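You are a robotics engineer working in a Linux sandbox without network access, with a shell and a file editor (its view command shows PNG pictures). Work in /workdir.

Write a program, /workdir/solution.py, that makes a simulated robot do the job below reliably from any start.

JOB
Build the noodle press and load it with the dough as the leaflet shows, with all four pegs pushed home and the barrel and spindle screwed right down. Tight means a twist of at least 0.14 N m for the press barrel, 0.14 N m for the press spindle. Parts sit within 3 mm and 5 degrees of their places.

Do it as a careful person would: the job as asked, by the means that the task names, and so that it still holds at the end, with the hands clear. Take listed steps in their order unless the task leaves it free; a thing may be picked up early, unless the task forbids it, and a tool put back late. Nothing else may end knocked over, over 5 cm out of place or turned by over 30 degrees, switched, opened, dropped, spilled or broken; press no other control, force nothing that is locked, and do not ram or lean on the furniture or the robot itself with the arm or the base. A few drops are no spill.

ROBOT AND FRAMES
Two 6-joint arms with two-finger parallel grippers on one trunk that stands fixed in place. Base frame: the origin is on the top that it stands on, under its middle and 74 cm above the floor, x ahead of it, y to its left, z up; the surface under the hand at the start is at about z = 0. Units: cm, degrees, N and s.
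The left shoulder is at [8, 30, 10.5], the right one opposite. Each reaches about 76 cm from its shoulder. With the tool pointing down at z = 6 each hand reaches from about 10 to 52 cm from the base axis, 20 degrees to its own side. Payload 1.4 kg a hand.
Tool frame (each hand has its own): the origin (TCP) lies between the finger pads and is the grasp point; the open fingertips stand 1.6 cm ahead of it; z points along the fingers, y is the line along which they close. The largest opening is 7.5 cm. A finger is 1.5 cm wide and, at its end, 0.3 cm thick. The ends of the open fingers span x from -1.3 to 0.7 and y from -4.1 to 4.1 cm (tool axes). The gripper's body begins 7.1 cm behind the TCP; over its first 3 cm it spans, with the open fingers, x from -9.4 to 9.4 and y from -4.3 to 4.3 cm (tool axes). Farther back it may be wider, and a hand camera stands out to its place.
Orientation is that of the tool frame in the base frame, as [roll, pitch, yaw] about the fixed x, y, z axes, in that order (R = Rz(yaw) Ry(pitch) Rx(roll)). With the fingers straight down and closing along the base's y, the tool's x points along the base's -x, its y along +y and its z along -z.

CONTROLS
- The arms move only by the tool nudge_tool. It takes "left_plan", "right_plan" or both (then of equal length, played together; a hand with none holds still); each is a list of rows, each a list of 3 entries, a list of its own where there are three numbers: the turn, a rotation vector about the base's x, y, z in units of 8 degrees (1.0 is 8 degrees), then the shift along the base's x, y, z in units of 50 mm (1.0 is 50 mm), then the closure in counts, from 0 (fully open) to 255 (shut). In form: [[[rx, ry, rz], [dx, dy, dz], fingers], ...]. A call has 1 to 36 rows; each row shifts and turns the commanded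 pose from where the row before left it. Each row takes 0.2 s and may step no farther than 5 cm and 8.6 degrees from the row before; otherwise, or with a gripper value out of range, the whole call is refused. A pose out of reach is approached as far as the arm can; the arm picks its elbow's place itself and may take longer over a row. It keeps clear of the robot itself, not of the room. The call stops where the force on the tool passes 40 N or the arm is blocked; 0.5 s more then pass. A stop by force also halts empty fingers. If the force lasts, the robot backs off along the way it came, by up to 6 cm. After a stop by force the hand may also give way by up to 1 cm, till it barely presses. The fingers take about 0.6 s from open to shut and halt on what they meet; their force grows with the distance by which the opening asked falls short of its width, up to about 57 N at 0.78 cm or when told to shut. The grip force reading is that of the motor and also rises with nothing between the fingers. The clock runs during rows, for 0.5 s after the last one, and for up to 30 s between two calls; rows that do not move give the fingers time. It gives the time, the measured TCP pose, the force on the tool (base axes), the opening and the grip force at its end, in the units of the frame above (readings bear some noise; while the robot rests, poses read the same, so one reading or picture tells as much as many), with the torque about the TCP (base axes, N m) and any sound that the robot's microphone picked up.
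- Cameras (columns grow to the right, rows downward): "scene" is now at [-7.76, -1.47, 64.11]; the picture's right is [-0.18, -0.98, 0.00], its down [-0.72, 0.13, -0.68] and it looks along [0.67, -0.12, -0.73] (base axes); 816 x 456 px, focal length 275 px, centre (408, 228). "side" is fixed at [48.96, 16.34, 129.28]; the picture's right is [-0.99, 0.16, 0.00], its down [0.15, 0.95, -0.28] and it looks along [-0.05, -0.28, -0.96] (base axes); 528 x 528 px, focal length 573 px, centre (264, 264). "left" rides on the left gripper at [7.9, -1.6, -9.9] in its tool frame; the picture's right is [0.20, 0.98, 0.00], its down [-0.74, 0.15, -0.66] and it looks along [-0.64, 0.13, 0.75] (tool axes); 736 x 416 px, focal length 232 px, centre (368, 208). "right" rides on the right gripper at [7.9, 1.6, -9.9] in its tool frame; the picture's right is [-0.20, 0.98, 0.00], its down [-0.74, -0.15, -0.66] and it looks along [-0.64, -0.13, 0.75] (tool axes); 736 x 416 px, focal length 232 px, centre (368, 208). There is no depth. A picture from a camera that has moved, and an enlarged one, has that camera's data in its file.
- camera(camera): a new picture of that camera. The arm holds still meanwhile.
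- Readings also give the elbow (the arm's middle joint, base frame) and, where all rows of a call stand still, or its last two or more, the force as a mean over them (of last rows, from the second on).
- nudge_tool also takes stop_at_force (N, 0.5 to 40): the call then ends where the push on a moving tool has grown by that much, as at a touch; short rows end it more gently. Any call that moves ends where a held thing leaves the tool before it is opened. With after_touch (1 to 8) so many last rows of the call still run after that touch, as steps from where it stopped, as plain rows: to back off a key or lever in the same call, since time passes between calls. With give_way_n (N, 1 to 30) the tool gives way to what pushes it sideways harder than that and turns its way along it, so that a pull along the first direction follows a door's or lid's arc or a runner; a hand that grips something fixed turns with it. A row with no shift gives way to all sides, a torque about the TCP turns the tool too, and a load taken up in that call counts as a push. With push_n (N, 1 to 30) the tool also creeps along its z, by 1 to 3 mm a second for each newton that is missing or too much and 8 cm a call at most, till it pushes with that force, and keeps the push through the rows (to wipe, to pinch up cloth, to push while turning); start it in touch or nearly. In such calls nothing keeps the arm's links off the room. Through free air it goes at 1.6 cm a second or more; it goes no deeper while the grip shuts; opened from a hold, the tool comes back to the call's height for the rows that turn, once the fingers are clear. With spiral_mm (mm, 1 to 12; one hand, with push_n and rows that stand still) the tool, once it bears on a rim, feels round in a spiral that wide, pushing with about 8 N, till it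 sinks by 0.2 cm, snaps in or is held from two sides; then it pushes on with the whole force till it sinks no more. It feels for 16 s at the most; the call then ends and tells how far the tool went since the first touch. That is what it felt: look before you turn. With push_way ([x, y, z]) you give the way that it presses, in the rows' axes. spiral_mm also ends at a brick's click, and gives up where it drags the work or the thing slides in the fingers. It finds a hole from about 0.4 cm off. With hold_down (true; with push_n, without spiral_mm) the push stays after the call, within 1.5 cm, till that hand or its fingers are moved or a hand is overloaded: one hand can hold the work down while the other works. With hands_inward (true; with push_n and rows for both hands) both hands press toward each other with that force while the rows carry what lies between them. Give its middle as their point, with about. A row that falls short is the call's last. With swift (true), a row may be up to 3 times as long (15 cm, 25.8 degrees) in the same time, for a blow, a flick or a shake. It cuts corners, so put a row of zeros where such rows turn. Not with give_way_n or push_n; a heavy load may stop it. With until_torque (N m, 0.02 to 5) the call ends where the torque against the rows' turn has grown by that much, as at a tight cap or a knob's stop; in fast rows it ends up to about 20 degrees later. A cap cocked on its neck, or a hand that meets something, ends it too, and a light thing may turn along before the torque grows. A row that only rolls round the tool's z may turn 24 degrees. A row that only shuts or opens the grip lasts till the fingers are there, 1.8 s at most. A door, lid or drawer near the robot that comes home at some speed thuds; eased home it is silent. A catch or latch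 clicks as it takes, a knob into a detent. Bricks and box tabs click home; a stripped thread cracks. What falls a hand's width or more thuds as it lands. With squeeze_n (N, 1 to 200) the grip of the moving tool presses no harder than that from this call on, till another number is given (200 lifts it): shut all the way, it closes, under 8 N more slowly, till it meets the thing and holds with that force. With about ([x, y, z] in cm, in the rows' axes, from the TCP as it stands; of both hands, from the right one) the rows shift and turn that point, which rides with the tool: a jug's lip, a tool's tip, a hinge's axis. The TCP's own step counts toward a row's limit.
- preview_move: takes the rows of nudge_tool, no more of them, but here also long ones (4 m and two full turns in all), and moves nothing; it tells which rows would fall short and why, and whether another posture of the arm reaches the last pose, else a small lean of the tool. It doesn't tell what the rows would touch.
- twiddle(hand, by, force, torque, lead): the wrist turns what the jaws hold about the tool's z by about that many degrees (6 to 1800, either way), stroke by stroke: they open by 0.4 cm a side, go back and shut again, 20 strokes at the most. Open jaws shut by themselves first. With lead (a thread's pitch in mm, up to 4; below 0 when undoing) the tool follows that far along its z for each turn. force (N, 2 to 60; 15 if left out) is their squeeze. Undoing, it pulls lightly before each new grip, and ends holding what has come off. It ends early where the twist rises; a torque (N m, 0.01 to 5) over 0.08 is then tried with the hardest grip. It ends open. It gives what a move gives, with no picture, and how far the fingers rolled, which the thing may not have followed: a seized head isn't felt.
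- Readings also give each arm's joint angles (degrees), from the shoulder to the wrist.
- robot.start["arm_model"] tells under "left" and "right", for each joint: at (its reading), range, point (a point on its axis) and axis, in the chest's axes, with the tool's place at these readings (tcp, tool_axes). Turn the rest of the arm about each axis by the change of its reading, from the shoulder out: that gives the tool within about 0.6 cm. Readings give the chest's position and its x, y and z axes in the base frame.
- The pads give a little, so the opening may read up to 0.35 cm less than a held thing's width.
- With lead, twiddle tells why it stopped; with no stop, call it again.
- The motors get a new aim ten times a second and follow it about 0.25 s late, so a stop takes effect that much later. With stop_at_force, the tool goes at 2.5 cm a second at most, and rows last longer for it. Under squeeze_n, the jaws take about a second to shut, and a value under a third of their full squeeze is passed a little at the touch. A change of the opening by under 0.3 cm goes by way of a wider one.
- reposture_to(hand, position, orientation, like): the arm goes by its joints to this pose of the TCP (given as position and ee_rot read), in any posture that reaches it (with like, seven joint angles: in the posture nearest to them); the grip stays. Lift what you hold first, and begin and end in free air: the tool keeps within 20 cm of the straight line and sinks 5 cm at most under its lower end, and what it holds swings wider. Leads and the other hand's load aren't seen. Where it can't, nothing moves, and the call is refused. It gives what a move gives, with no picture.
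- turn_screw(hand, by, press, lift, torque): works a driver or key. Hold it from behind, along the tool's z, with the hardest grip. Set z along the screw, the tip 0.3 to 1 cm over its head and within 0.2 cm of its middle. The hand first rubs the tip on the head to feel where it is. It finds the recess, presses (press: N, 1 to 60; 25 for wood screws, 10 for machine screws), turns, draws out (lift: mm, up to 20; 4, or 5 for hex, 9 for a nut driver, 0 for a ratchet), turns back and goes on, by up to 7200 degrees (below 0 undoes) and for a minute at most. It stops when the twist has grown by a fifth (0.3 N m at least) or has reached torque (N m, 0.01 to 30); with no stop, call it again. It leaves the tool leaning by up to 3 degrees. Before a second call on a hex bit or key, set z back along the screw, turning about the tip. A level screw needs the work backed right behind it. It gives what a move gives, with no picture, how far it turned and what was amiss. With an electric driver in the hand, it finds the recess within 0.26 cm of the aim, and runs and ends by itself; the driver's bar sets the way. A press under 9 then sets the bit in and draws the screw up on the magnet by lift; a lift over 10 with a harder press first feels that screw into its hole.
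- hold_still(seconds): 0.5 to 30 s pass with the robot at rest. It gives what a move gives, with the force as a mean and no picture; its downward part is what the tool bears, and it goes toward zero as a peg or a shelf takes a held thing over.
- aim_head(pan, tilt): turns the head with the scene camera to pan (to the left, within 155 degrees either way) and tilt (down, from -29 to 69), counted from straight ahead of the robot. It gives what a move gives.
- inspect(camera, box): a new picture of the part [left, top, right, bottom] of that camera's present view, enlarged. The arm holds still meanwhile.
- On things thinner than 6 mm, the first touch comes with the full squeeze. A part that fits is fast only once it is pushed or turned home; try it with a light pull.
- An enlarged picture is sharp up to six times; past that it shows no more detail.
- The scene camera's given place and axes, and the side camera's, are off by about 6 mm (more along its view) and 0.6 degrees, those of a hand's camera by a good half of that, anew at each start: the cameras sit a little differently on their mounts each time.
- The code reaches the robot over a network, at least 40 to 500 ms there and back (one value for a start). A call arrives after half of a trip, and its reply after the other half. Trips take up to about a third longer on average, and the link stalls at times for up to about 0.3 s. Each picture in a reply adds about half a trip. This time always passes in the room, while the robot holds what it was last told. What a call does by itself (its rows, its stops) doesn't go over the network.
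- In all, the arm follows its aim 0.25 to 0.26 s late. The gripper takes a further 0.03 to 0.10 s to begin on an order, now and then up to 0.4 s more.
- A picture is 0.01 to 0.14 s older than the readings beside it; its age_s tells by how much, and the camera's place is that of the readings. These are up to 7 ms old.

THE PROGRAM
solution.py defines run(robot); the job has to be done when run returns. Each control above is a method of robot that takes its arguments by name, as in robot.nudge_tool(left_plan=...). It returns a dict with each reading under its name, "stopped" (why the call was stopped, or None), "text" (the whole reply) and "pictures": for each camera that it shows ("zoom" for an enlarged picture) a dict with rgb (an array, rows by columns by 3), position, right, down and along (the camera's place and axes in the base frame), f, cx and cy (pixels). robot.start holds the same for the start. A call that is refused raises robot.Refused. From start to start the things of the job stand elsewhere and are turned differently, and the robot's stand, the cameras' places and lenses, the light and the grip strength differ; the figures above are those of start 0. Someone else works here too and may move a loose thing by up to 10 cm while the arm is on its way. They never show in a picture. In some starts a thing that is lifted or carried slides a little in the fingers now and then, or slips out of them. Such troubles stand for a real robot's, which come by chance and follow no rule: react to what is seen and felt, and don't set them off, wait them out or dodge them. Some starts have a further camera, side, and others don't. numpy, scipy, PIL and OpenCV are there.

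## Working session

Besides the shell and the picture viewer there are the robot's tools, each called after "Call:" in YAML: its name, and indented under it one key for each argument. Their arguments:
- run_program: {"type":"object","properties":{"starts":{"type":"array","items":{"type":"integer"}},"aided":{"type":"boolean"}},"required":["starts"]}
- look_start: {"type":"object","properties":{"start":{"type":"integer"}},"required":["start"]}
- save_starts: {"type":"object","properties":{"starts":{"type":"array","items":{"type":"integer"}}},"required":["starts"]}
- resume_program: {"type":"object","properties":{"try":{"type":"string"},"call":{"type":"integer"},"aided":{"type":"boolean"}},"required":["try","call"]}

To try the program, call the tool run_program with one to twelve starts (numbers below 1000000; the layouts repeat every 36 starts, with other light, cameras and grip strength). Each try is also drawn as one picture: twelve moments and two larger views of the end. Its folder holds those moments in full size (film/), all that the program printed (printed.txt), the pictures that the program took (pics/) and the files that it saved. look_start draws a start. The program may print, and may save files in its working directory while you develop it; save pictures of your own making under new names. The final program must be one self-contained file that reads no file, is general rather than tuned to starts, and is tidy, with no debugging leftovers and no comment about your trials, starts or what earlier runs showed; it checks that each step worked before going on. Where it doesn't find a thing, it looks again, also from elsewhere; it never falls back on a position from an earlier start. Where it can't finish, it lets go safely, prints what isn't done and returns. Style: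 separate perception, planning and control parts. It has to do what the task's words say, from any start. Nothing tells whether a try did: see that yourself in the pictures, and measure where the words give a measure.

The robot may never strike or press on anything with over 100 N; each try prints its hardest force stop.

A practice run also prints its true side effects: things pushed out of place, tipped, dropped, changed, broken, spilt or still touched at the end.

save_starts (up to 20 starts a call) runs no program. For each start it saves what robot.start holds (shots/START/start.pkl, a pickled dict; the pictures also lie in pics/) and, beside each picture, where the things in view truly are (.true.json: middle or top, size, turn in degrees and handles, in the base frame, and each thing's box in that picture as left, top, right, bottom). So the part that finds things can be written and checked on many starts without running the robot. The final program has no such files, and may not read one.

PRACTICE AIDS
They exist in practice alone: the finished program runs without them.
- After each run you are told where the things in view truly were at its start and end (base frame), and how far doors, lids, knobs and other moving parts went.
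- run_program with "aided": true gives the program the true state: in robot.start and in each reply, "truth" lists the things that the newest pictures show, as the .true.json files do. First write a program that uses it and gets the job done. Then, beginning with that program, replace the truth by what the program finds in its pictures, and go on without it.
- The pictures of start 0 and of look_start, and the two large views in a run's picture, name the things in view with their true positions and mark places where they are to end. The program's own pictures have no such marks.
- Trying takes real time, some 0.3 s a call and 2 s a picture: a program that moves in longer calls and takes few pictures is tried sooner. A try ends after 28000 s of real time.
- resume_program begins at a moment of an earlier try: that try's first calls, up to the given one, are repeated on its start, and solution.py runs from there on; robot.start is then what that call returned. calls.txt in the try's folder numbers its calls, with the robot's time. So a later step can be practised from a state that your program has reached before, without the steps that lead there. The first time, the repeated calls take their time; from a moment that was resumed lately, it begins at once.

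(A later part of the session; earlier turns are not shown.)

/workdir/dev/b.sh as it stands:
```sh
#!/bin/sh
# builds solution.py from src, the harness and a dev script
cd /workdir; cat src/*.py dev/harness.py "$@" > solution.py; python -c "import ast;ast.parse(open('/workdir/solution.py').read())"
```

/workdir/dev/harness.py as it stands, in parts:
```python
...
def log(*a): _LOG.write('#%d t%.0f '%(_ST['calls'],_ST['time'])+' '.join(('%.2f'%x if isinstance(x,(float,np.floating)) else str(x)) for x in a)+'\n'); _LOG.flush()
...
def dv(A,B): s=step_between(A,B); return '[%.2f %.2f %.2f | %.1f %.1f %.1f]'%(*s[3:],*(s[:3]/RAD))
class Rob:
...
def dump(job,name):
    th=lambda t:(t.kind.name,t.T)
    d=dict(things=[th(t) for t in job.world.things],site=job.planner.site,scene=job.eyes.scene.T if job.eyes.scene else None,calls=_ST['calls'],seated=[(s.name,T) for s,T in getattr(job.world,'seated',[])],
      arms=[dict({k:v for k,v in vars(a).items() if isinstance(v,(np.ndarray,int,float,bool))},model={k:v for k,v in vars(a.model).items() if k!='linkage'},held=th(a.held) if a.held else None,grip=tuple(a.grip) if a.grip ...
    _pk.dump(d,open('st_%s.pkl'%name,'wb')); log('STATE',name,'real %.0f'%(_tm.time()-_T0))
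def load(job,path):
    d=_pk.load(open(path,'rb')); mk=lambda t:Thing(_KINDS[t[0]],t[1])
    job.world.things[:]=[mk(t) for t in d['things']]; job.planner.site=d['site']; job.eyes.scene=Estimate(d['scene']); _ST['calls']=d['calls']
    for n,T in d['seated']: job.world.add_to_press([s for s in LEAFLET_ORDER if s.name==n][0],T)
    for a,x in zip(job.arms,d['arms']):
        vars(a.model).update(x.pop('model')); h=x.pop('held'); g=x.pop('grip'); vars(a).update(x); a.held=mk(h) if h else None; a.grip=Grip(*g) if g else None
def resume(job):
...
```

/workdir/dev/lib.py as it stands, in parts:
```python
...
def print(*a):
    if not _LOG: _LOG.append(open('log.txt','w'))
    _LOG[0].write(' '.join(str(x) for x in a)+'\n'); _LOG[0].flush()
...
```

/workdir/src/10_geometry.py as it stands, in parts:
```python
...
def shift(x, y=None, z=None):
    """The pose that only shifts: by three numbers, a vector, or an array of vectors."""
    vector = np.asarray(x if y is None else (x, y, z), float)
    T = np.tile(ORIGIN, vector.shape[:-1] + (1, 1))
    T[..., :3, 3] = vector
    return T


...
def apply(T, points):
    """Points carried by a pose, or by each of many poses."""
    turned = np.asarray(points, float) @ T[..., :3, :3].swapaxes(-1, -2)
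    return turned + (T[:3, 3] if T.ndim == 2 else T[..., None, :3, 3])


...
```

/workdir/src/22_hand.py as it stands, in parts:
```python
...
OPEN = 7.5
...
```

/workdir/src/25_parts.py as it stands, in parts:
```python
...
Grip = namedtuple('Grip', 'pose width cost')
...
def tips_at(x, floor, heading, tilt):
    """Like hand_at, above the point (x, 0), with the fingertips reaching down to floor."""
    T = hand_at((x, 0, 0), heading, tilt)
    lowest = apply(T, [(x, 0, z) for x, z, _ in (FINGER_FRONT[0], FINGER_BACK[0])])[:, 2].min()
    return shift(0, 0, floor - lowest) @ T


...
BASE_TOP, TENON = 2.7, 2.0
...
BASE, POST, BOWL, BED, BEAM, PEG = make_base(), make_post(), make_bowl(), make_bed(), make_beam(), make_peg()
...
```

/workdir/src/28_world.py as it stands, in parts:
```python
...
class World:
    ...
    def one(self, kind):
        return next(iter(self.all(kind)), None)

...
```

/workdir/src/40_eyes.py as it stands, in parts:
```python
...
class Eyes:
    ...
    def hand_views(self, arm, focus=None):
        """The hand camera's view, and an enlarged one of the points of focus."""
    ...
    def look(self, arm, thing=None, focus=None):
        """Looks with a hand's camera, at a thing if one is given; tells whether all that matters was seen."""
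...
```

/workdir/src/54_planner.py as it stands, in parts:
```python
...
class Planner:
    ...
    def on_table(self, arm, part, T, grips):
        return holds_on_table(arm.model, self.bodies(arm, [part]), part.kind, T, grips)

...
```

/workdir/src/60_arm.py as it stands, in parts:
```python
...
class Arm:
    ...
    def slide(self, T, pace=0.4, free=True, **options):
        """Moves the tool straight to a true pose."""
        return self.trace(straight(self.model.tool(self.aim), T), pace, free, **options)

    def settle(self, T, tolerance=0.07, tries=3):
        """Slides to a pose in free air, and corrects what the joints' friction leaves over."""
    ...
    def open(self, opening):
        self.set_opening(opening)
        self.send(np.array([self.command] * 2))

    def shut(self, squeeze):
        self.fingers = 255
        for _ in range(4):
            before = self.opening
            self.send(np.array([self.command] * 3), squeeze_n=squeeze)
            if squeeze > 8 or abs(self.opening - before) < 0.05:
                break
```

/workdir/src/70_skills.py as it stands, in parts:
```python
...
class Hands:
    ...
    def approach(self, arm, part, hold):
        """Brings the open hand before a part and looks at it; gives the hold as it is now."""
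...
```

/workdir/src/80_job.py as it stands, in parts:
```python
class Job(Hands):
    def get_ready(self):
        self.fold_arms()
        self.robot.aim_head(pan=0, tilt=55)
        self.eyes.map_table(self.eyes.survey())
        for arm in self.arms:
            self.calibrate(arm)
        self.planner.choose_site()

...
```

View /workdir/pics/leaf.png

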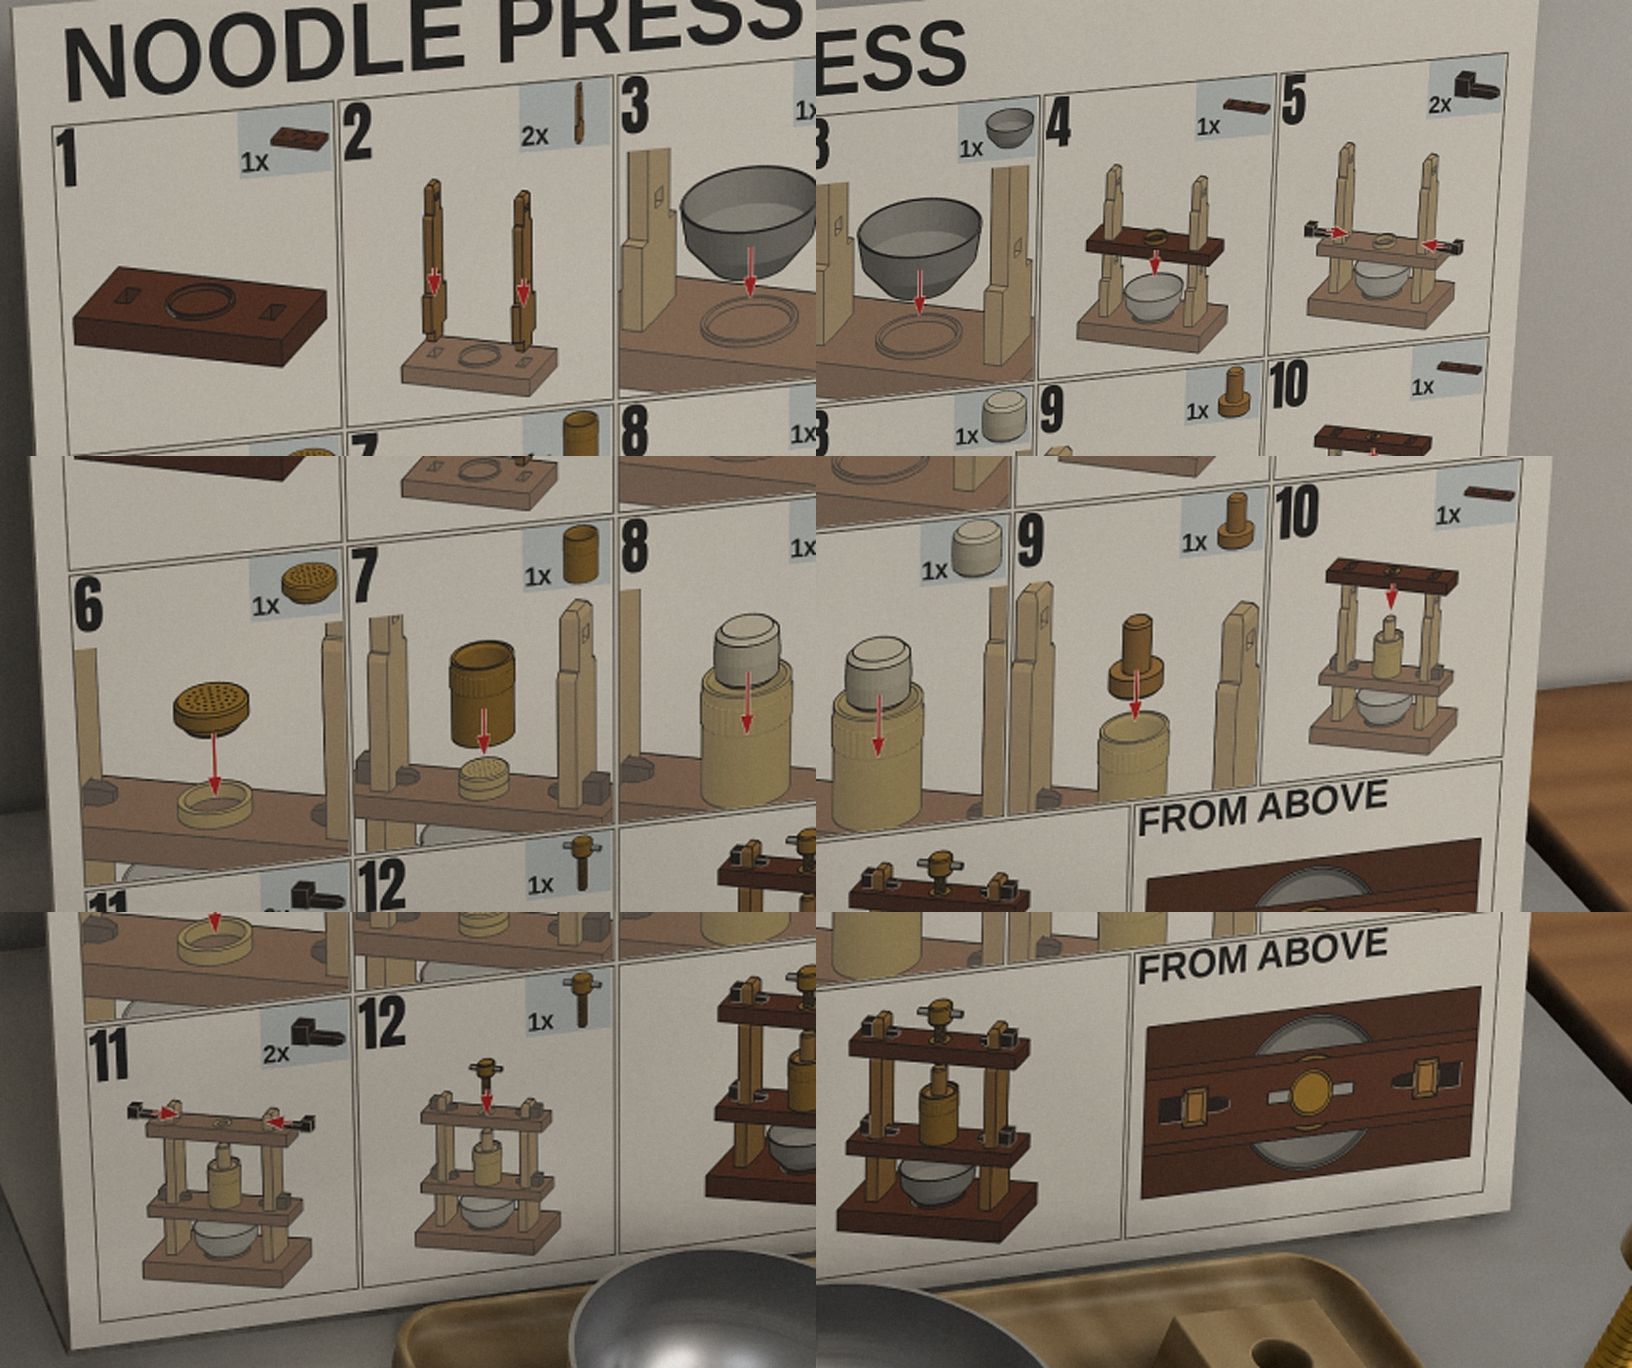

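View /workdir/runs/010_start4/film.png

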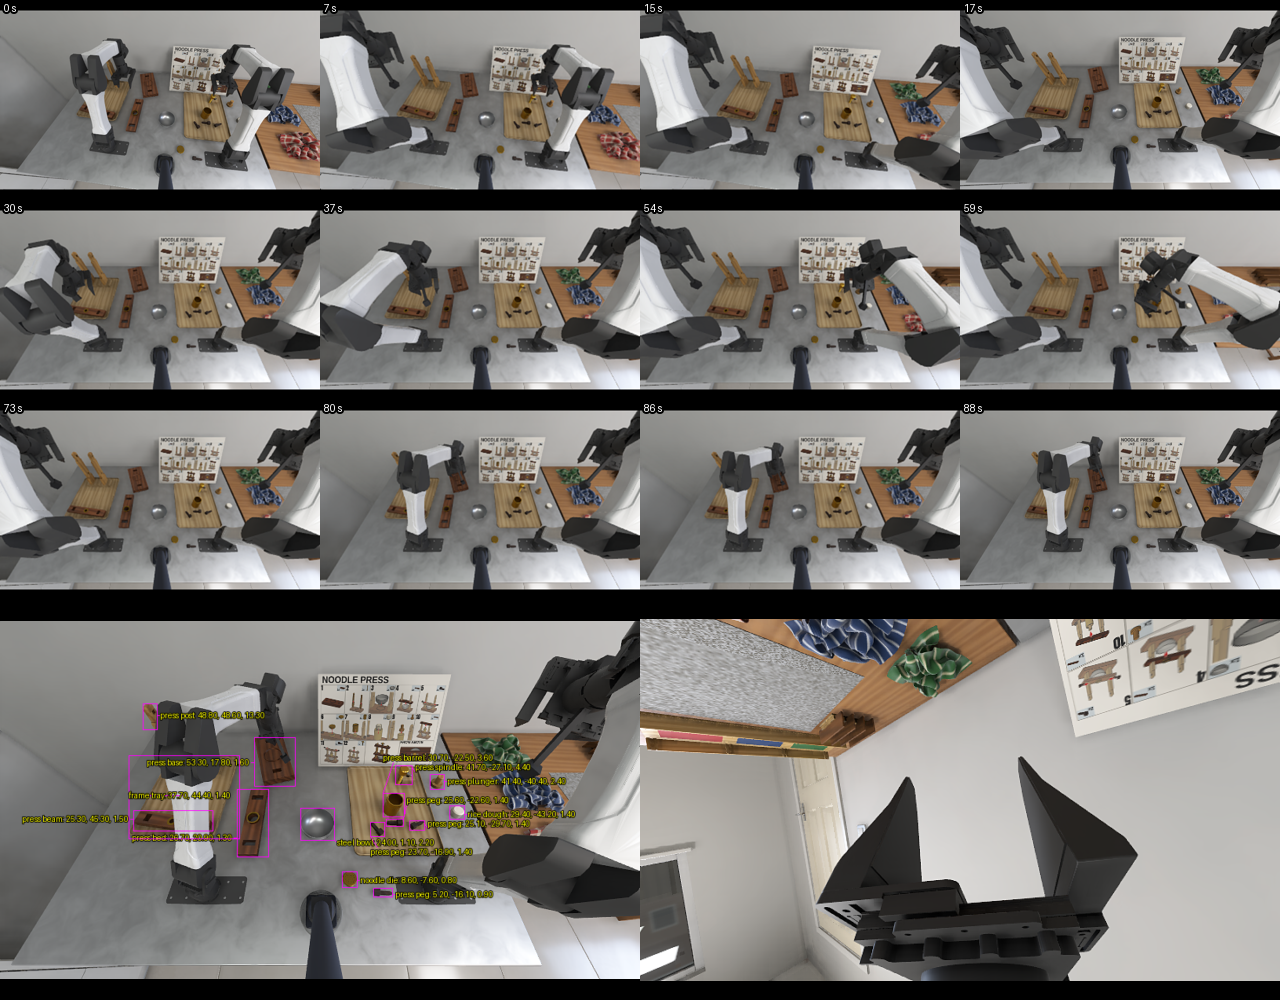

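```bash
cd /workdir; tail -32 runs/010_start3/log.txt | cut -c1-240 | head -20; cat runs/010_start4/calls.txt | tail -4 | cut -c1-300
```

```text
#44 t92    mv l free (48.91 -1.61 4.84 y94.5 t150.3) miss [-0.03 0.03 -0.05 | 0.3 0.3 0.1] F [-0.5, 0.3, -1.1] M [0.0, 0.01, 0.0] op 3.73 
#44 t92    route 3 cpu 0.1
#45 t98    mv l free (9.85 -6.87 4.84 y45.0 t149.9) miss [0.06 -0.16 0.14 | 0.0 0.2 0.0] F [0.1, -0.1, -0.9] M [-0.04, -0.02, 0.01] op 3.73 
#46 t98   LOOK k0046 left True q held=0.84 mera=0.81 tool [-0.04 -0.06 -0.09 | 0.1 -0.2 -0.1]  held [-0.01 0.03 0.02 | 0.0 -1.5 -0.0] cpu 0.1
#47 t100    mv l free (9.66 -6.60 2.87 y45.0 t151.7) miss [-0.11 0.08 -0.16 | 0.1 0.0 -0.1] F [-0.4, 0.2, -0.8] M [0.06, 0.01, -0.03] op 3.73 
#48 t101    mv l free (9.72 -6.60 2.86 y45.1 t151.7) miss [-0.04 0.08 -0.17 | 0.1 0.1 0.0] F [-0.6, 0.8, -0.9] M [-0.01, -0.02, 0.01] op 3.73 
#49 t103    mv l CONT (9.73 -6.77 2.36 y44.9 t151.6) miss [-0.04 -0.09 0.25 | -0.1 -0.0 -0.1] F [-0.5, 0.8, -0.3] M [0.0, 0.02, 0.02] op 3.73 
#50 t104    mv l CONT (9.76 -6.62 2.13 y45.1 t152.0) miss [-0.01 0.08 -0.00 | 0.4 -0.2 0.0] F [0.3, -0.2, -0.6] M [-0.02, 0.03, -0.03] op 3.73 
#52 t108    mv l free (11.39 -5.08 6.19 y45.3 t152.0) miss [0.11 0.09 -0.00 | 0.4 -0.0 0.2] F [0.3, 0.2, -0.3] M [-0.02, -0.01, -0.01] op 5.73 
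#52 t108  PLAN left base (41.76 18.25 -0.05 y38.6 t0.1) cost 0.3 grip 25 tool tilt 15 head -51 put None cpu 0.1
#52 t108    route 3 cpu 0.0
#53 t112    mv l free (41.00 19.27 8.82 y128.7 t165.2) miss [0.02 -0.02 0.08 | 0.0 0.2 -0.0] F [0.6, 0.3, -0.8] M [-0.03, 0.0, 0.02] op 7.50 
#54 t112   LOOK k0054 left True q mera=0.85 sure=0.86 tool [0.00 -0.09 -0.09 | -0.0 0.2 -0.2] base[-0.04 0.13 0.02 | 0.0 -0.0 0.2]  cpu 0.2
#55 t115    mv l free (41.33 18.85 6.58 y128.9 t165.1) miss [0.04 -0.09 0.01 | 0.1 -0.0 0.1] F [1.4, -0.5, -0.1] M [0.03, 0.02, -0.04] op 7.50 
#56 t117    mv l free (41.65 18.47 4.66 y128.8 t165.0) miss [0.03 -0.05 0.10 | 0.0 -0.1 0.0] F [0.1, 0.0, 0.6] M [-0.02, -0.01, -0.01] op 7.50 
#57 t118    shut left (200.0,) 6.95 59.10
#58 t120 STOPPED stopped in row 4 (left hand): the held thing left the tool; the commanded pose is now the measured one
#58 t120    mv l free (42.27 18.41 6.71 y128.5 t163.0) miss [0.00 0.00 0.00 | 0.0 0.0 0.0] F [2.1, -0.4, 0.7] M [-0.03, 0.03, -0.01] op 0.00 
#58 t120 Traceback (most recent call last):
  File "solution.py", line 2205, in run
39 83.0 s nudge_tool
40 84.2 s nudge_tool
41 85.9 s nudge_tool
42 87.6 s nudge_tool
```

```bash
cd /workdir; cat > dev/r2.py <<'EOF'
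def snap(job,arm,name,pts=None):
    v=job.eyes.hand_views(arm,pts)
    cv2.imwrite(name+'.jpg',v[-1].rgb[...,::-1])
def run(robot):
    job=Job(Rob(robot))
    try:
        if not resume(job):
            job.get_ready(); dump(job,'ready')
        base=job.world.one(BASE); arm=job.arms[0]
        for k,(tilt,dz,sq) in enumerate(((15,-0.3,200),(0,-0.3,200),(30,-0.3,200),(15,-0.3,20))):
            grips=[Grip(tips_at(0,BASE_TOP+0.06,h,tilt),7.0,0) for h in range(0,180,15)]
            hold=min(job.planner.on_table(arm,base,base.T,grips),key=total)
            log('TRY',tilt,dz,sq,hold.cost)
            if not np.isfinite(hold.cost): continue
            hold=job.approach(arm,base,hold)
            arm.settle(shift(0,0,1)@hold.tool,0.1)
            arm.settle(shift(0,0,.3)@hold.tool,0.1)
            arm.slide(shift(0,0,dz)@hold.tool,0.1,False)
            log('rel',dv(hold.tool,arm.tool))
            arm.shut(sq)
            log('rel',dv(hold.tool,arm.tool))
            snap(job,arm,'g%d'%k,apply(arm.tool,[(0,4,1.6),(0,-4,1.6),(0,0,-1)]))
            for z in (0,.4,.8,1.2,1.6,2.2,3):
                st=arm.slide(shift(0,0,z)@hold.tool,0.1,False)
                log('rel',dv(hold.tool,arm.tool))
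                if st: break
            snap(job,arm,'h%d'%k,apply(arm.tool,[(0,4,1.6),(0,-4,1.6),(0,0,-1)]))
            if not st: arm.slide(hold.tool,0.1,False)
            arm.open(OPEN); arm.slide(hold.back)
            job.eyes.look(arm,base)
    except Exception: log(_tb.format_exc()); print(_tb.format_exc()[-600:])
EOF
dev/b.sh dev/r2.py
```

```text
(no output)
```

Call:
resume_program:
  try: "010_start3"
  call: 33

```text
start 3: the program ran to its end; ended at 200 s after 88 calls; force stops 0; side effects: none; picture: runs/011_start3/film.png
truly, at the start (base frame, cm): press base middle [41.2, 19.3, 1.6], turned -141.0 degrees; press post middle [46.7, 54.5, 13.3], turned -88.0 degrees; press post middle [47.1, 45.6, 13.3], turned -88.0 degrees; steel bowl middle [46.7, -12.0, 2.7], turned -90.0 degrees; press bed middle [31.7, 47.5, 1.8], turned 150.0 degrees; noodle die middle [48.4, -0.9, 0.8], turned -37.0 degrees; rice dough middle [32.8, -37.4, 1.4], turned -135.0 degrees; press plunger middle [28.7, -1.4, 2.4], turned 99.0 degrees; press beam middle [22.5, 15.4, 1.0], turned -90.0 degrees; press peg middle [28.7, -17.8, 1.4], turned -90.0 degrees; press peg middle [31.2, -26.9, 1.4], turned 146.0 degrees; press peg middle [12.6, -12.9, 0.9], turned 81.0 degrees; press peg middle [22.7, -35.1, 0.9], turned 39.0 degrees; press barrel middle [35.1, -15.3, 3.6], turned 37.0 degrees; press spindle middle [44.9, -26.7, 4.4], turned -26.0 degrees; fittings tray middle [37.2, -17.5, 1.6], turned -90.0 degrees
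truly, at the end (base frame, cm): press base middle [38.3, 19.5, 1.6], turned -142.0 degrees; press post middle [46.7, 54.5, 13.3], turned -88.0 degrees; press post middle [47.1, 45.6, 13.3], turned -88.0 degrees; steel bowl middle [46.7, -12.0, 2.7], turned -90.0 degrees; press bed middle [31.7, 47.5, 1.8], turned 150.0 degrees; noodle die middle [48.4, -0.9, 0.8], turned -37.0 degrees; rice dough middle [32.8, -37.4, 1.4], turned -135.0 degrees; press plunger middle [28.7, -1.4, 2.4], turned 99.0 degrees; press beam middle [22.5, 15.4, 1.0], turned -90.0 degrees; press peg middle [28.7, -17.8, 1.4], turned -90.0 degrees; press peg middle [31.2, -26.9, 1.4], turned 146.0 degrees; press peg middle [12.6, -12.9, 0.9], turned 81.0 degrees; press peg middle [22.7, -35.1, 0.9], turned 39.0 degrees; press barrel middle [35.1, -15.3, 3.6], turned 37.0 degrees; press spindle middle [44.9, -26.7, 4.4], turned -26.0 degrees; frame tray middle [35.9, 49.6, 1.4], turned -88.0 degrees
```

```bash
cd /workdir; cat runs/011_start3/log.txt | cut -c1-200 | grep -v 'mv l free' | head -70; cd runs/011_start3; python -c "
import cv2,numpy as np,glob
f=sorted(glob.glob('g?.jpg'))[:3]
cv2.imwrite('/workdir/pics/a.jpg',np.concatenate([np.concatenate([cv2.imread(x),cv2.imread('h'+x[1:])],1) for x in f],0))"
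```

```text
#33 t63 RESUMED /workdir/runs/010_start3/st_ready.pkl 0.40
#33 t63 TRY 15 -0.30 200 0.02
#34 t67    mv r free (28.33 -44.03 34.35 y150.8 t130.5) miss [-0.07 -0.02 -0.26 | 0.3 0.4 0.1] F [-0.3, 0.4, -2.5] M [-0.03, -0.04, -0.03] op 7.50 
#36 t70   LOOK k0036 left True q mera=0.78 sure=0.85 tool [0.18 0.18 -0.02 | -0.1 0.2 -0.1] base[-0.02 0.10 0.02 | 0.0 -0.0 0.0]  cpu 0.2
#40 t78    mv l CONT (41.60 18.42 4.43 y158.7 t165.2) miss [-0.02 0.03 0.33 | 0.1 0.1 0.0] F [0.4, 0.0, 3.0] M [-0.07, 0.09, -0.01] op 7.50 
#40 t78 rel [-0.02 0.02 0.03 | 0.1 0.1 0.0]
#41 t79    shut left (200,) 6.95 59.00
#41 t79 rel [-0.02 0.03 0.02 | 0.1 -0.1 0.0]
#44 t82    mv l CONT (41.60 18.43 4.46 y158.7 t165.1) miss [-0.02 0.03 0.06 | 0.1 -0.0 0.0] F [-0.8, 0.6, -2.2] M [-0.11, -0.02, -0.04] op 6.95 
#44 t82 rel [-0.02 0.03 0.06 | 0.1 -0.0 0.0]
#45 t84    mv l CONT (41.51 18.43 4.49 y158.6 t165.5) miss [-0.11 0.03 -0.30 | 0.2 0.4 -0.1] F [-1.6, 0.8, -4.3] M [-0.02, -0.08, 0.03] op 6.95 
#45 t84 rel [-0.11 0.03 0.10 | 0.2 0.4 -0.1]
#46 t85    mv l CONT (41.29 18.51 4.51 y158.6 t166.5) miss [-0.33 0.12 -0.68 | 0.5 1.3 -0.1] F [-1.4, 0.4, -5.5] M [0.04, -0.11, 0.0] op 6.95 
#46 t85 rel [-0.33 0.11 0.12 | 0.5 1.3 -0.1]
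#47 t87    mv l CONT (40.94 18.57 4.55 y158.6 t167.6) miss [-0.68 0.17 -1.05 | 0.9 2.4 -0.1] F [-1.6, 0.2, -6.2] M [0.02, -0.05, 0.0] op 6.95 
#47 t87 rel [-0.68 0.17 0.15 | 0.9 2.4 -0.1]
#48 t88    mv l CONT (40.70 18.68 4.78 y158.6 t168.2) miss [-0.92 0.28 -1.22 | 1.0 2.9 -0.1] F [-0.8, -0.5, -6.6] M [-0.02, 0.0, -0.03] op 6.95 
#48 t88 rel [-0.92 0.28 0.38 | 1.0 2.9 -0.1]
#49 t90    mv l CONT (40.66 18.65 5.12 y158.7 t168.6) miss [-0.96 0.26 -1.48 | 1.2 3.3 0.0] F [0.0, 0.6, -6.9] M [0.01, 0.01, 0.03] op 6.95 
#49 t90 rel [-0.96 0.25 0.72 | 1.2 3.3 0.0]
#50 t92    mv l CONT (40.71 18.65 5.75 y158.8 t168.8) miss [-0.90 0.25 -1.64 | 1.2 3.5 0.1] F [-0.5, 0.2, -7.6] M [0.0, -0.01, 0.03] op 6.95 
#50 t92 rel [-0.91 0.25 1.36 | 1.2 3.5 0.1]
#53 t95 STOPPED stopped in row 5 (left hand): the held thing left the tool; the commanded pose is now the measured one
#53 t95    mv l CONT (41.38 18.50 5.55 y158.8 t167.2) miss [0.00 0.00 0.00 | 0.0 0.0 0.0] F [-2.4, 0.2, -1.2] M [0.0, -0.04, 0.05] op 0.00 
#56 t99   LOOK k0056 left True q mera=0.69 sure=0.54 tool [-0.07 -0.00 0.29 | 0.3 0.2 -0.2] base[0.13 0.13 -0.31 | 0.6 0.2 -0.2]  cpu 0.2
#56 t99 TRY 0 -0.30 200 0.12
#56 t99    route 3 cpu 0.0
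#58 t104   LOOK k0058 left True q mera=0.65 sure=0.68 tool [0.06 0.03 0.23 | 0.2 -1.0 0.1] base[-0.77 0.06 0.42 | -0.2 -0.3 -0.2]  cpu 0.2
#60 t106   LOOK k0060 left True q mera=0.86 sure=0.87 tool [-0.01 -0.06 -0.19 | 0.0 0.2 0.0] base[-0.09 -0.01 0.08 | -0.0 -0.1 0.2]  cpu 0.1
#67 t118    mv l CONT (41.03 18.39 4.49 y68.7 t179.5) miss [0.08 -0.02 0.31 | 0.1 -0.3 0.2] F [-0.2, 0.0, 0.4] M [-0.03, 0.0, 0.0] op 7.50 
#67 t118 rel [0.08 -0.02 0.01 | 0.1 -0.3 0.2]
#68 t119    shut left (200,) 6.95 58.90
#68 t119 rel [0.01 -0.02 -0.03 | 0.1 -0.2 0.2]
#71 t122    mv l CONT (40.95 18.46 4.53 y68.8 t179.5) miss [-0.00 0.05 0.06 | 0.2 0.0 0.3] F [0.2, 0.1, -2.0] M [-0.02, -0.25, -0.08] op 6.95 
#71 t122 rel [-0.00 0.05 0.06 | 0.1 0.0 0.3]
#72 t123    mv l CONT (40.86 18.43 4.54 y68.7 t179.5) miss [-0.09 0.02 -0.33 | 0.1 0.3 0.2] F [-1.2, 0.9, -5.0] M [0.03, -0.16, 0.02] op 6.95 
#72 t123 rel [-0.09 0.02 0.07 | 0.1 0.3 0.2]
#73 t125    mv l CONT (40.62 18.38 4.74 y68.7 t179.0) miss [-0.33 -0.03 -0.54 | -0.1 1.1 0.2] F [-1.4, 0.9, -6.2] M [0.04, -0.17, -0.03] op 6.95 
#73 t125 rel [-0.34 -0.03 0.26 | -0.1 1.1 0.2]
#74 t127    mv l CONT (40.44 18.35 4.93 y68.7 t178.3) miss [-0.52 -0.06 -0.74 | -0.0 1.8 0.2] F [-0.7, -0.5, -5.9] M [0.02, -0.02, 0.01] op 6.95 
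#74 t127 rel [-0.52 -0.06 0.46 | -0.0 1.8 0.2]
#75 t128    mv l CONT (40.45 18.33 5.09 y68.7 t178.0) miss [-0.51 -0.08 -0.98 | 0.1 2.1 0.2] F [-0.2, 0.4, -6.3] M [0.02, 0.01, 0.02] op 6.95 
#75 t128 rel [-0.51 -0.08 0.62 | 0.1 2.1 0.2]
#76 t130    mv l CONT (40.44 18.36 5.61 y68.7 t177.7) miss [-0.52 -0.04 -1.07 | 0.1 2.4 0.2] F [-1.0, 0.5, -6.9] M [0.01, -0.04, 0.03] op 6.95 
#76 t130 rel [-0.52 -0.04 1.13 | 0.1 2.4 0.2]
#77 t132    mv l CONT (40.42 18.32 6.27 y68.6 t177.5) miss [-0.53 -0.09 -1.21 | 0.3 2.6 0.1] F [0.6, -0.1, -6.3] M [0.01, -0.03, -0.02] op 6.95 
#77 t132 rel [-0.54 -0.09 1.79 | 0.3 2.6 0.1]
#80 t136    mv l CONT (40.64 18.23 4.61 y68.7 t178.9) miss [-0.32 -0.17 0.13 | -0.3 1.2 0.2] F [0.4, -0.5, 2.0] M [-0.24, -0.35, -0.07] op 6.95 
#83 t140   LOOK k0083 left True q mera=0.81 sure=0.87 tool [0.01 -0.07 -0.09 | -0.1 -0.1 0.0] base[-0.42 -0.21 -0.07 | 0.0 0.1 0.0]  cpu 0.1
#83 t140 TRY 30 -0.30 200 0.01
#83 t140    route 3 cpu 0.0
#85 t147   LOOK k0085 left True q mera=0.80 sure=0.86 tool [-0.02 -0.08 -0.04 | -0.2 0.2 -0.1] base[-0.06 -0.11 -0.04 | -0.2 0.1 -0.0]  cpu 0.1
#88 t153    mv l CONT (40.29 17.96 4.49 y-156.4 t149.9) miss [0.09 -0.09 0.30 | -0.2 -0.3 -0.0] F [0.3, 0.2, 1.9] M [0.01, 0.0, -0.03] op 7.50 
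#88 t153 rel [0.09 -0.09 -0.00 | -0.2 -0.3 0.0]
#89 t154    shut left (200,) 6.72 58.50
#89 t154 rel [0.10 0.05 0.00 | 0.0 -0.3 0.1]
#92 t157    mv l CONT (40.29 18.06 4.53 y-156.4 t149.8) miss [0.09 0.01 0.04 | 0.0 -0.3 0.1] F [-0.6, 0.3, -3.1] M [-0.12, -0.18, -0.02] op 6.72 
#92 t157 rel [0.09 0.01 0.04 | 0.0 -0.3 0.1]
#93 t159    mv l CONT (40.06 18.09 4.57 y-156.5 t150.5) miss [-0.14 0.04 -0.32 | 0.0 0.5 0.2] F [-0.2, 0.7, -4.3] M [-0.11, -0.15, -0.01] op 6.72 
#93 t159 rel [-0.14 0.04 0.08 | 0.0 0.5 0.2]
#94 t160    mv l CONT (39.79 18.15 4.64 y-156.7 t151.2) miss [-0.41 0.10 -0.65 | 0.1 1.3 0.2] F [-0.9, 0.5, -4.6] M [-0.05, -0.11, 0.01] op 6.72 
#94 t160 rel [-0.41 0.10 0.16 | 0.1 1.3 0.2]
#95 t162    mv l CONT (39.62 18.19 4.72 y-157.1 t151.6) miss [-0.58 0.14 -0.96 | 0.3 1.9 0.1] F [0.0, 0.0, -5.1] M [-0.08, -0.1, 0.03] op 6.72 
#95 t162 rel [-0.58 0.14 0.24 | 0.3 1.9 0.1]
#96 t164    mv l CONT (39.33 18.27 4.81 y-157.3 t152.1) miss [-0.87 0.22 -1.28 | 0.7 2.6 0.1] F [0.5, -0.3, -5.9] M [0.01, -0.09, -0.04] op 6.72 
#96 t164 rel [-0.87 0.22 0.32 | 0.7 2.6 0.1]
#97 t165    mv l CONT (38.84 18.49 5.05 y-157.9 t153.2) miss [-1.36 0.44 -1.64 | 1.2 4.1 0.1] F [0.1, -0.9, -6.9] M [0.01, -0.04, -0.02] op 6.72 
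#97 t165 rel [-1.36 0.44 0.57 | 1.3 4.1 0.1]
#98 t168    mv l CONT (38.77 18.46 5.70 y-158.1 t153.4) miss [-1.43 0.41 -1.79 | 1.3 4.5 0.0] F [-0.9, -0.1, -6.8] M [0.01, -0.03, -0.02] op 6.72 
#98 t168 rel [-1.43 0.41 1.21 | 1.3 4.5 0.0]
```

View /workdir/pics/a.jpg

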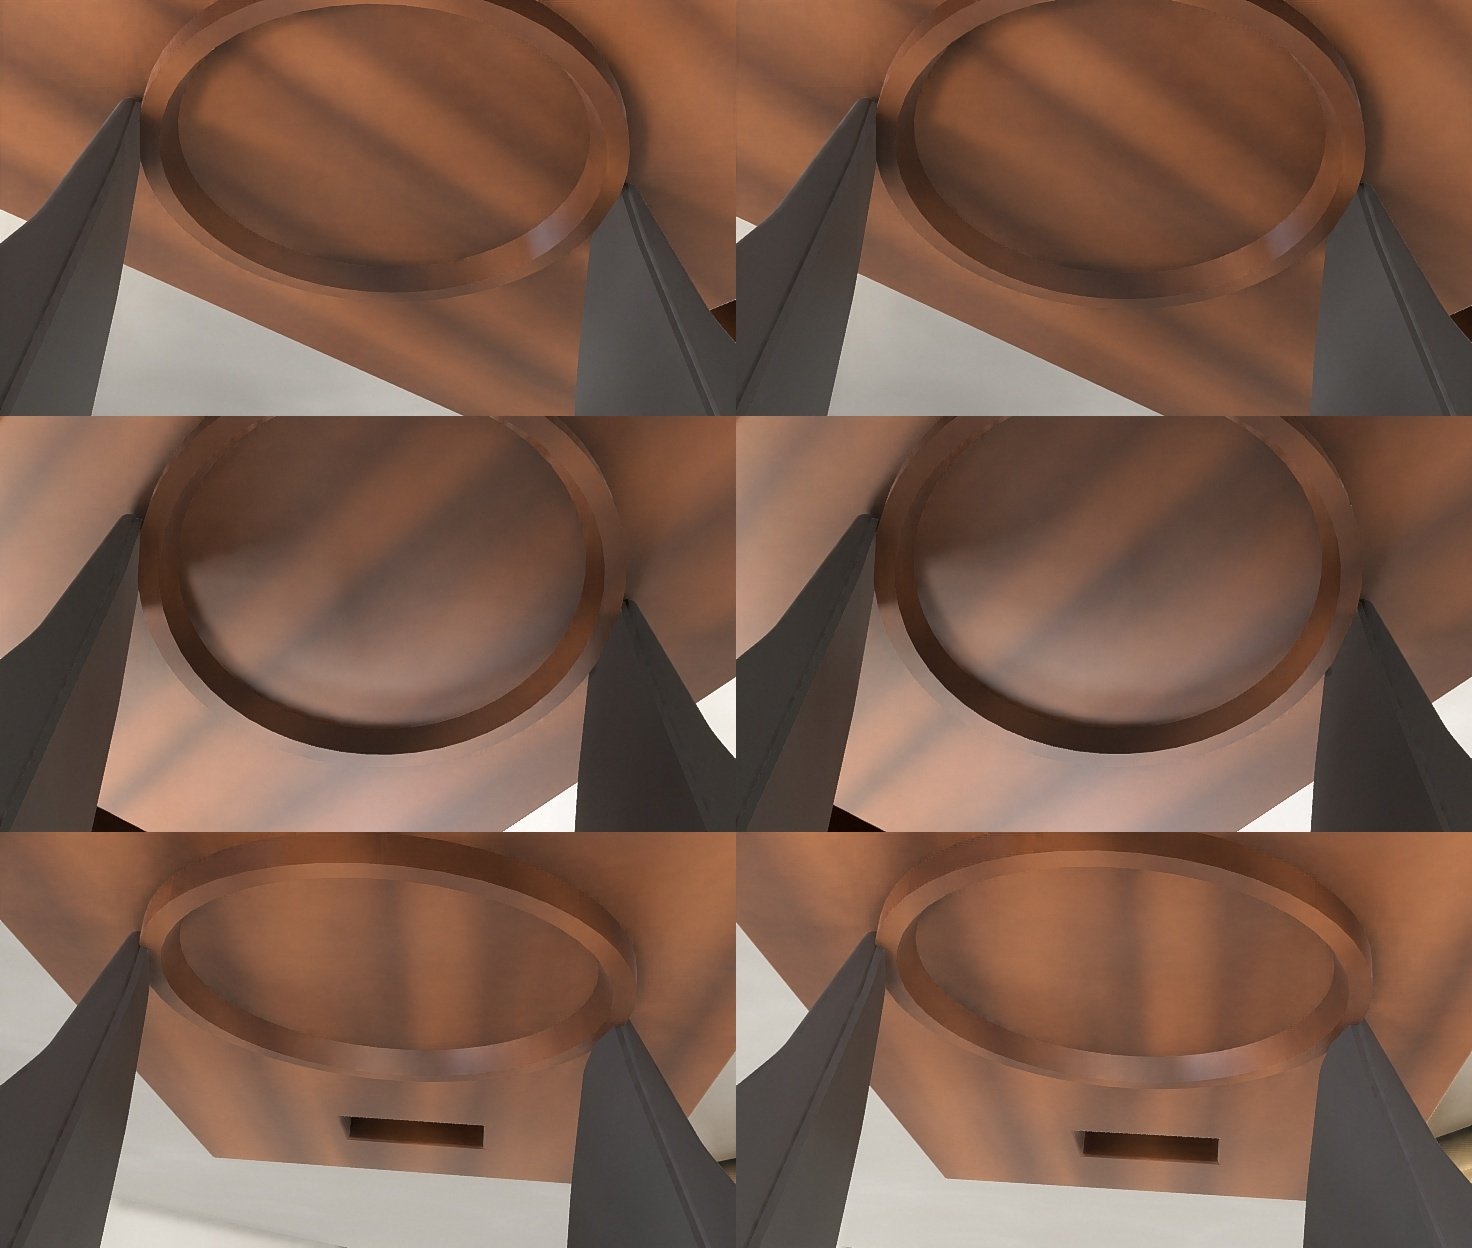

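```bash
cd /workdir; cat dev/maps.py; ls pics | head -50; sed -n '71,200p' runs/011_start3/log.txt | cut -c1-200 | grep -v 'mv l free' | tail -22
```

```text
exec(open('/workdir/dev/pv.py').read()); exec(L('10','20'))
import json
def truth(k):
    out=[]
    for f in sorted(glob.glob('/workdir/shots/%d/pics/*.true.json'%k)):
        j=json.load(open(f)); j=j['things'] if isinstance(j,dict) else j
        for t in j:
            if not any(t['name']==u['name'] and t['centre']==u['centre'] for u in out): out.append(t)
    return out
if __name__=='__main__':
  ims=[]
  for k in range(26):
    im=np.full((170,320,3),255,np.uint8); P=lambda p:(int((80-p[1])*2*16),int((75-p[0])*2*16))
    for x in range(0,71,10): cv2.line(im,P((x,80)),P((x,-80)),(225,225,225),1,8,4)
    for y in range(-70,71,10): cv2.line(im,P((-10,y)),P((75,y)),(225,225,225) if y else (160,160,160),1,8,4)
    for s in (-1,1): cv2.circle(im,P((6,30*s)),5*32,(0,0,0),1,cv2.LINE_AA,4)
    tr=truth(k)
    for t in tr:
        n=t['name'].split()[-1]; c={'tray':(150,150,0),'base':(200,0,0),'bed':(255,0,255),'beam':(0,160,0),'post':(255,128,0),'peg':(0,0,0),'bowl':(0,0,255)}.get(n,(0,170,220))
        cv2.polylines(im,[np.array([P(p) for p in apply(true_pose(t),rectangle(t['size'][0]/2,t['size'][1]/2,0))])],True,c,1,cv2.LINE_AA,4)
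    cv2.putText(im,'%d (%d)'%(k,len(tr)),(3,165),0,.5,(0,0,0)); ims.append(im)
  sheet(ims,5,'/workdir/pics/a.png'); print(set(t['name'] for k in range(26) for t in truth(k)))
a.jpg
a.png
all0.png
all1.png
b.png
leaf.png
#97 t165 rel [-1.36 0.44 0.57 | 1.3 4.1 0.1]
#98 t168    mv l CONT (38.77 18.46 5.70 y-158.1 t153.4) miss [-1.43 0.41 -1.79 | 1.3 4.5 0.0] F [-0.9, -0.1, -6.8] M [0.01, -0.03, -0.02] op 6.72 
#98 t168 rel [-1.43 0.41 1.21 | 1.3 4.5 0.0]
#101 t172    mv l CONT (39.42 18.11 4.59 y-157.3 t151.7) miss [-0.78 0.06 0.10 | 0.0 1.8 -0.3] F [-2.6, 0.6, 4.4] M [-0.45, -0.07, -0.07] op 6.72 
#104 t175   LOOK k0104 left True q mera=0.74 sure=0.83 tool [-0.04 -0.02 0.07 | -0.3 0.2 -0.1] base[-0.89 -0.02 0.05 | -0.1 0.1 -0.3]  cpu 0.2
#104 t175 TRY 15 -0.30 20 0.01
#104 t175    route 3 cpu 0.0
#106 t179   LOOK k0106 left True q mera=0.80 sure=0.85 tool [0.00 -0.01 -0.03 | 0.2 0.1 -0.1] base[0.00 0.14 -0.07 | 0.1 -0.1 0.1]  cpu 0.2
#109 t185    mv l CONT (39.49 18.32 4.50 y158.2 t165.1) miss [-0.02 -0.04 0.33 | 0.1 -0.0 -0.0] F [0.6, 0.4, 4.2] M [-0.1, 0.11, -0.02] op 7.50 
#109 t185 rel [-0.02 -0.04 0.03 | 0.1 -0.0 -0.0]
#110 t187    shut left (20,) 6.97 17.80
#110 t187 rel [0.01 -0.02 0.02 | -0.2 -0.3 0.0]
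#113 t190    mv l CONT (39.52 18.33 4.54 y158.3 t164.8) miss [0.01 -0.03 0.07 | -0.2 -0.3 0.0] F [1.1, -0.1, -2.5] M [-0.07, -0.01, -0.01] op 6.97 
#113 t190 rel [0.01 -0.03 0.07 | -0.2 -0.3 0.0]
#114 t192    mv l CONT (39.28 18.43 4.58 y158.3 t165.4) miss [-0.23 0.07 -0.29 | 0.0 0.3 0.0] F [-0.7, 0.3, -5.1] M [-0.03, -0.07, -0.05] op 6.97 
#114 t192 rel [-0.23 0.07 0.11 | 0.0 0.3 0.0]
#115 t193    mv l CONT (38.98 18.54 4.59 y158.3 t166.6) miss [-0.54 0.18 -0.68 | 0.4 1.4 0.0] F [-1.1, -0.7, -5.6] M [0.07, -0.09, -0.03] op 6.97 
#115 t193 rel [-0.54 0.18 0.12 | 0.4 1.4 0.0]
#116 t195 STOPPED stopped in row 4 (left hand): the held thing left the tool; the commanded pose is now the measured one
#116 t195    mv l CONT (39.45 18.39 5.75 y158.4 t165.3) miss [0.00 0.00 0.00 | 0.0 0.0 0.0] F [-3.2, 0.3, -0.1] M [-0.01, 0.02, 0.02] op 5.80 
#116 t195 rel [-0.06 0.03 1.28 | -0.1 0.2 0.1]
#121 t199   LOOK k0121 left True q mera=0.71 sure=0.60 tool [-0.07 0.05 0.19 | 0.2 0.2 0.2] base[-0.51 0.37 -0.02 | 0.0 -0.1 0.4]  cpu 0.2
```

```bash
cd /workdir; OMP_NUM_THREADS=1 python dev/maps.py; grep -i -h "lifted\|slip" -r shots/0/pics/*.true.json | head -2; python -c "
import json;j=json.load(open('/workdir/shots/0/pics/000_side.true.json'));j=j['things'] if isinstance(j,dict) else j
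for t in j[:3]: print(t)"
```

```text
{'press peg', 'press bed', 'press spindle', 'press post', 'press plunger', 'press barrel', 'frame tray', 'noodle die', 'rice dough', 'press base', 'steel bowl', 'press beam', 'fittings tray'}
{'name': 'press base', 'centre': [55.2, -8.8, 1.6], 'size': [23.0, 11.0, 3.2], 'yaw': 91.0, 'tilt': 0, 'foot_top_z': [0.0, 3.2], 'box': [191, 273, 254, 382]}
{'name': 'press post', 'centre': [48.8, 22.8, 13.3], 'size': [1.6, 5.6, 25.3], 'yaw': -94.0, 'tilt': 0, 'foot_top_z': [0.6, 25.9], 'box': [258, 464, 287, 482]}
{'name': 'press post', 'centre': [48.2, 13.8, 13.3], 'size': [1.6, 5.6, 25.3], 'yaw': -94.0, 'tilt': 0, 'foot_top_z': [0.6, 25.9], 'box': [254, 417, 282, 430]}
```

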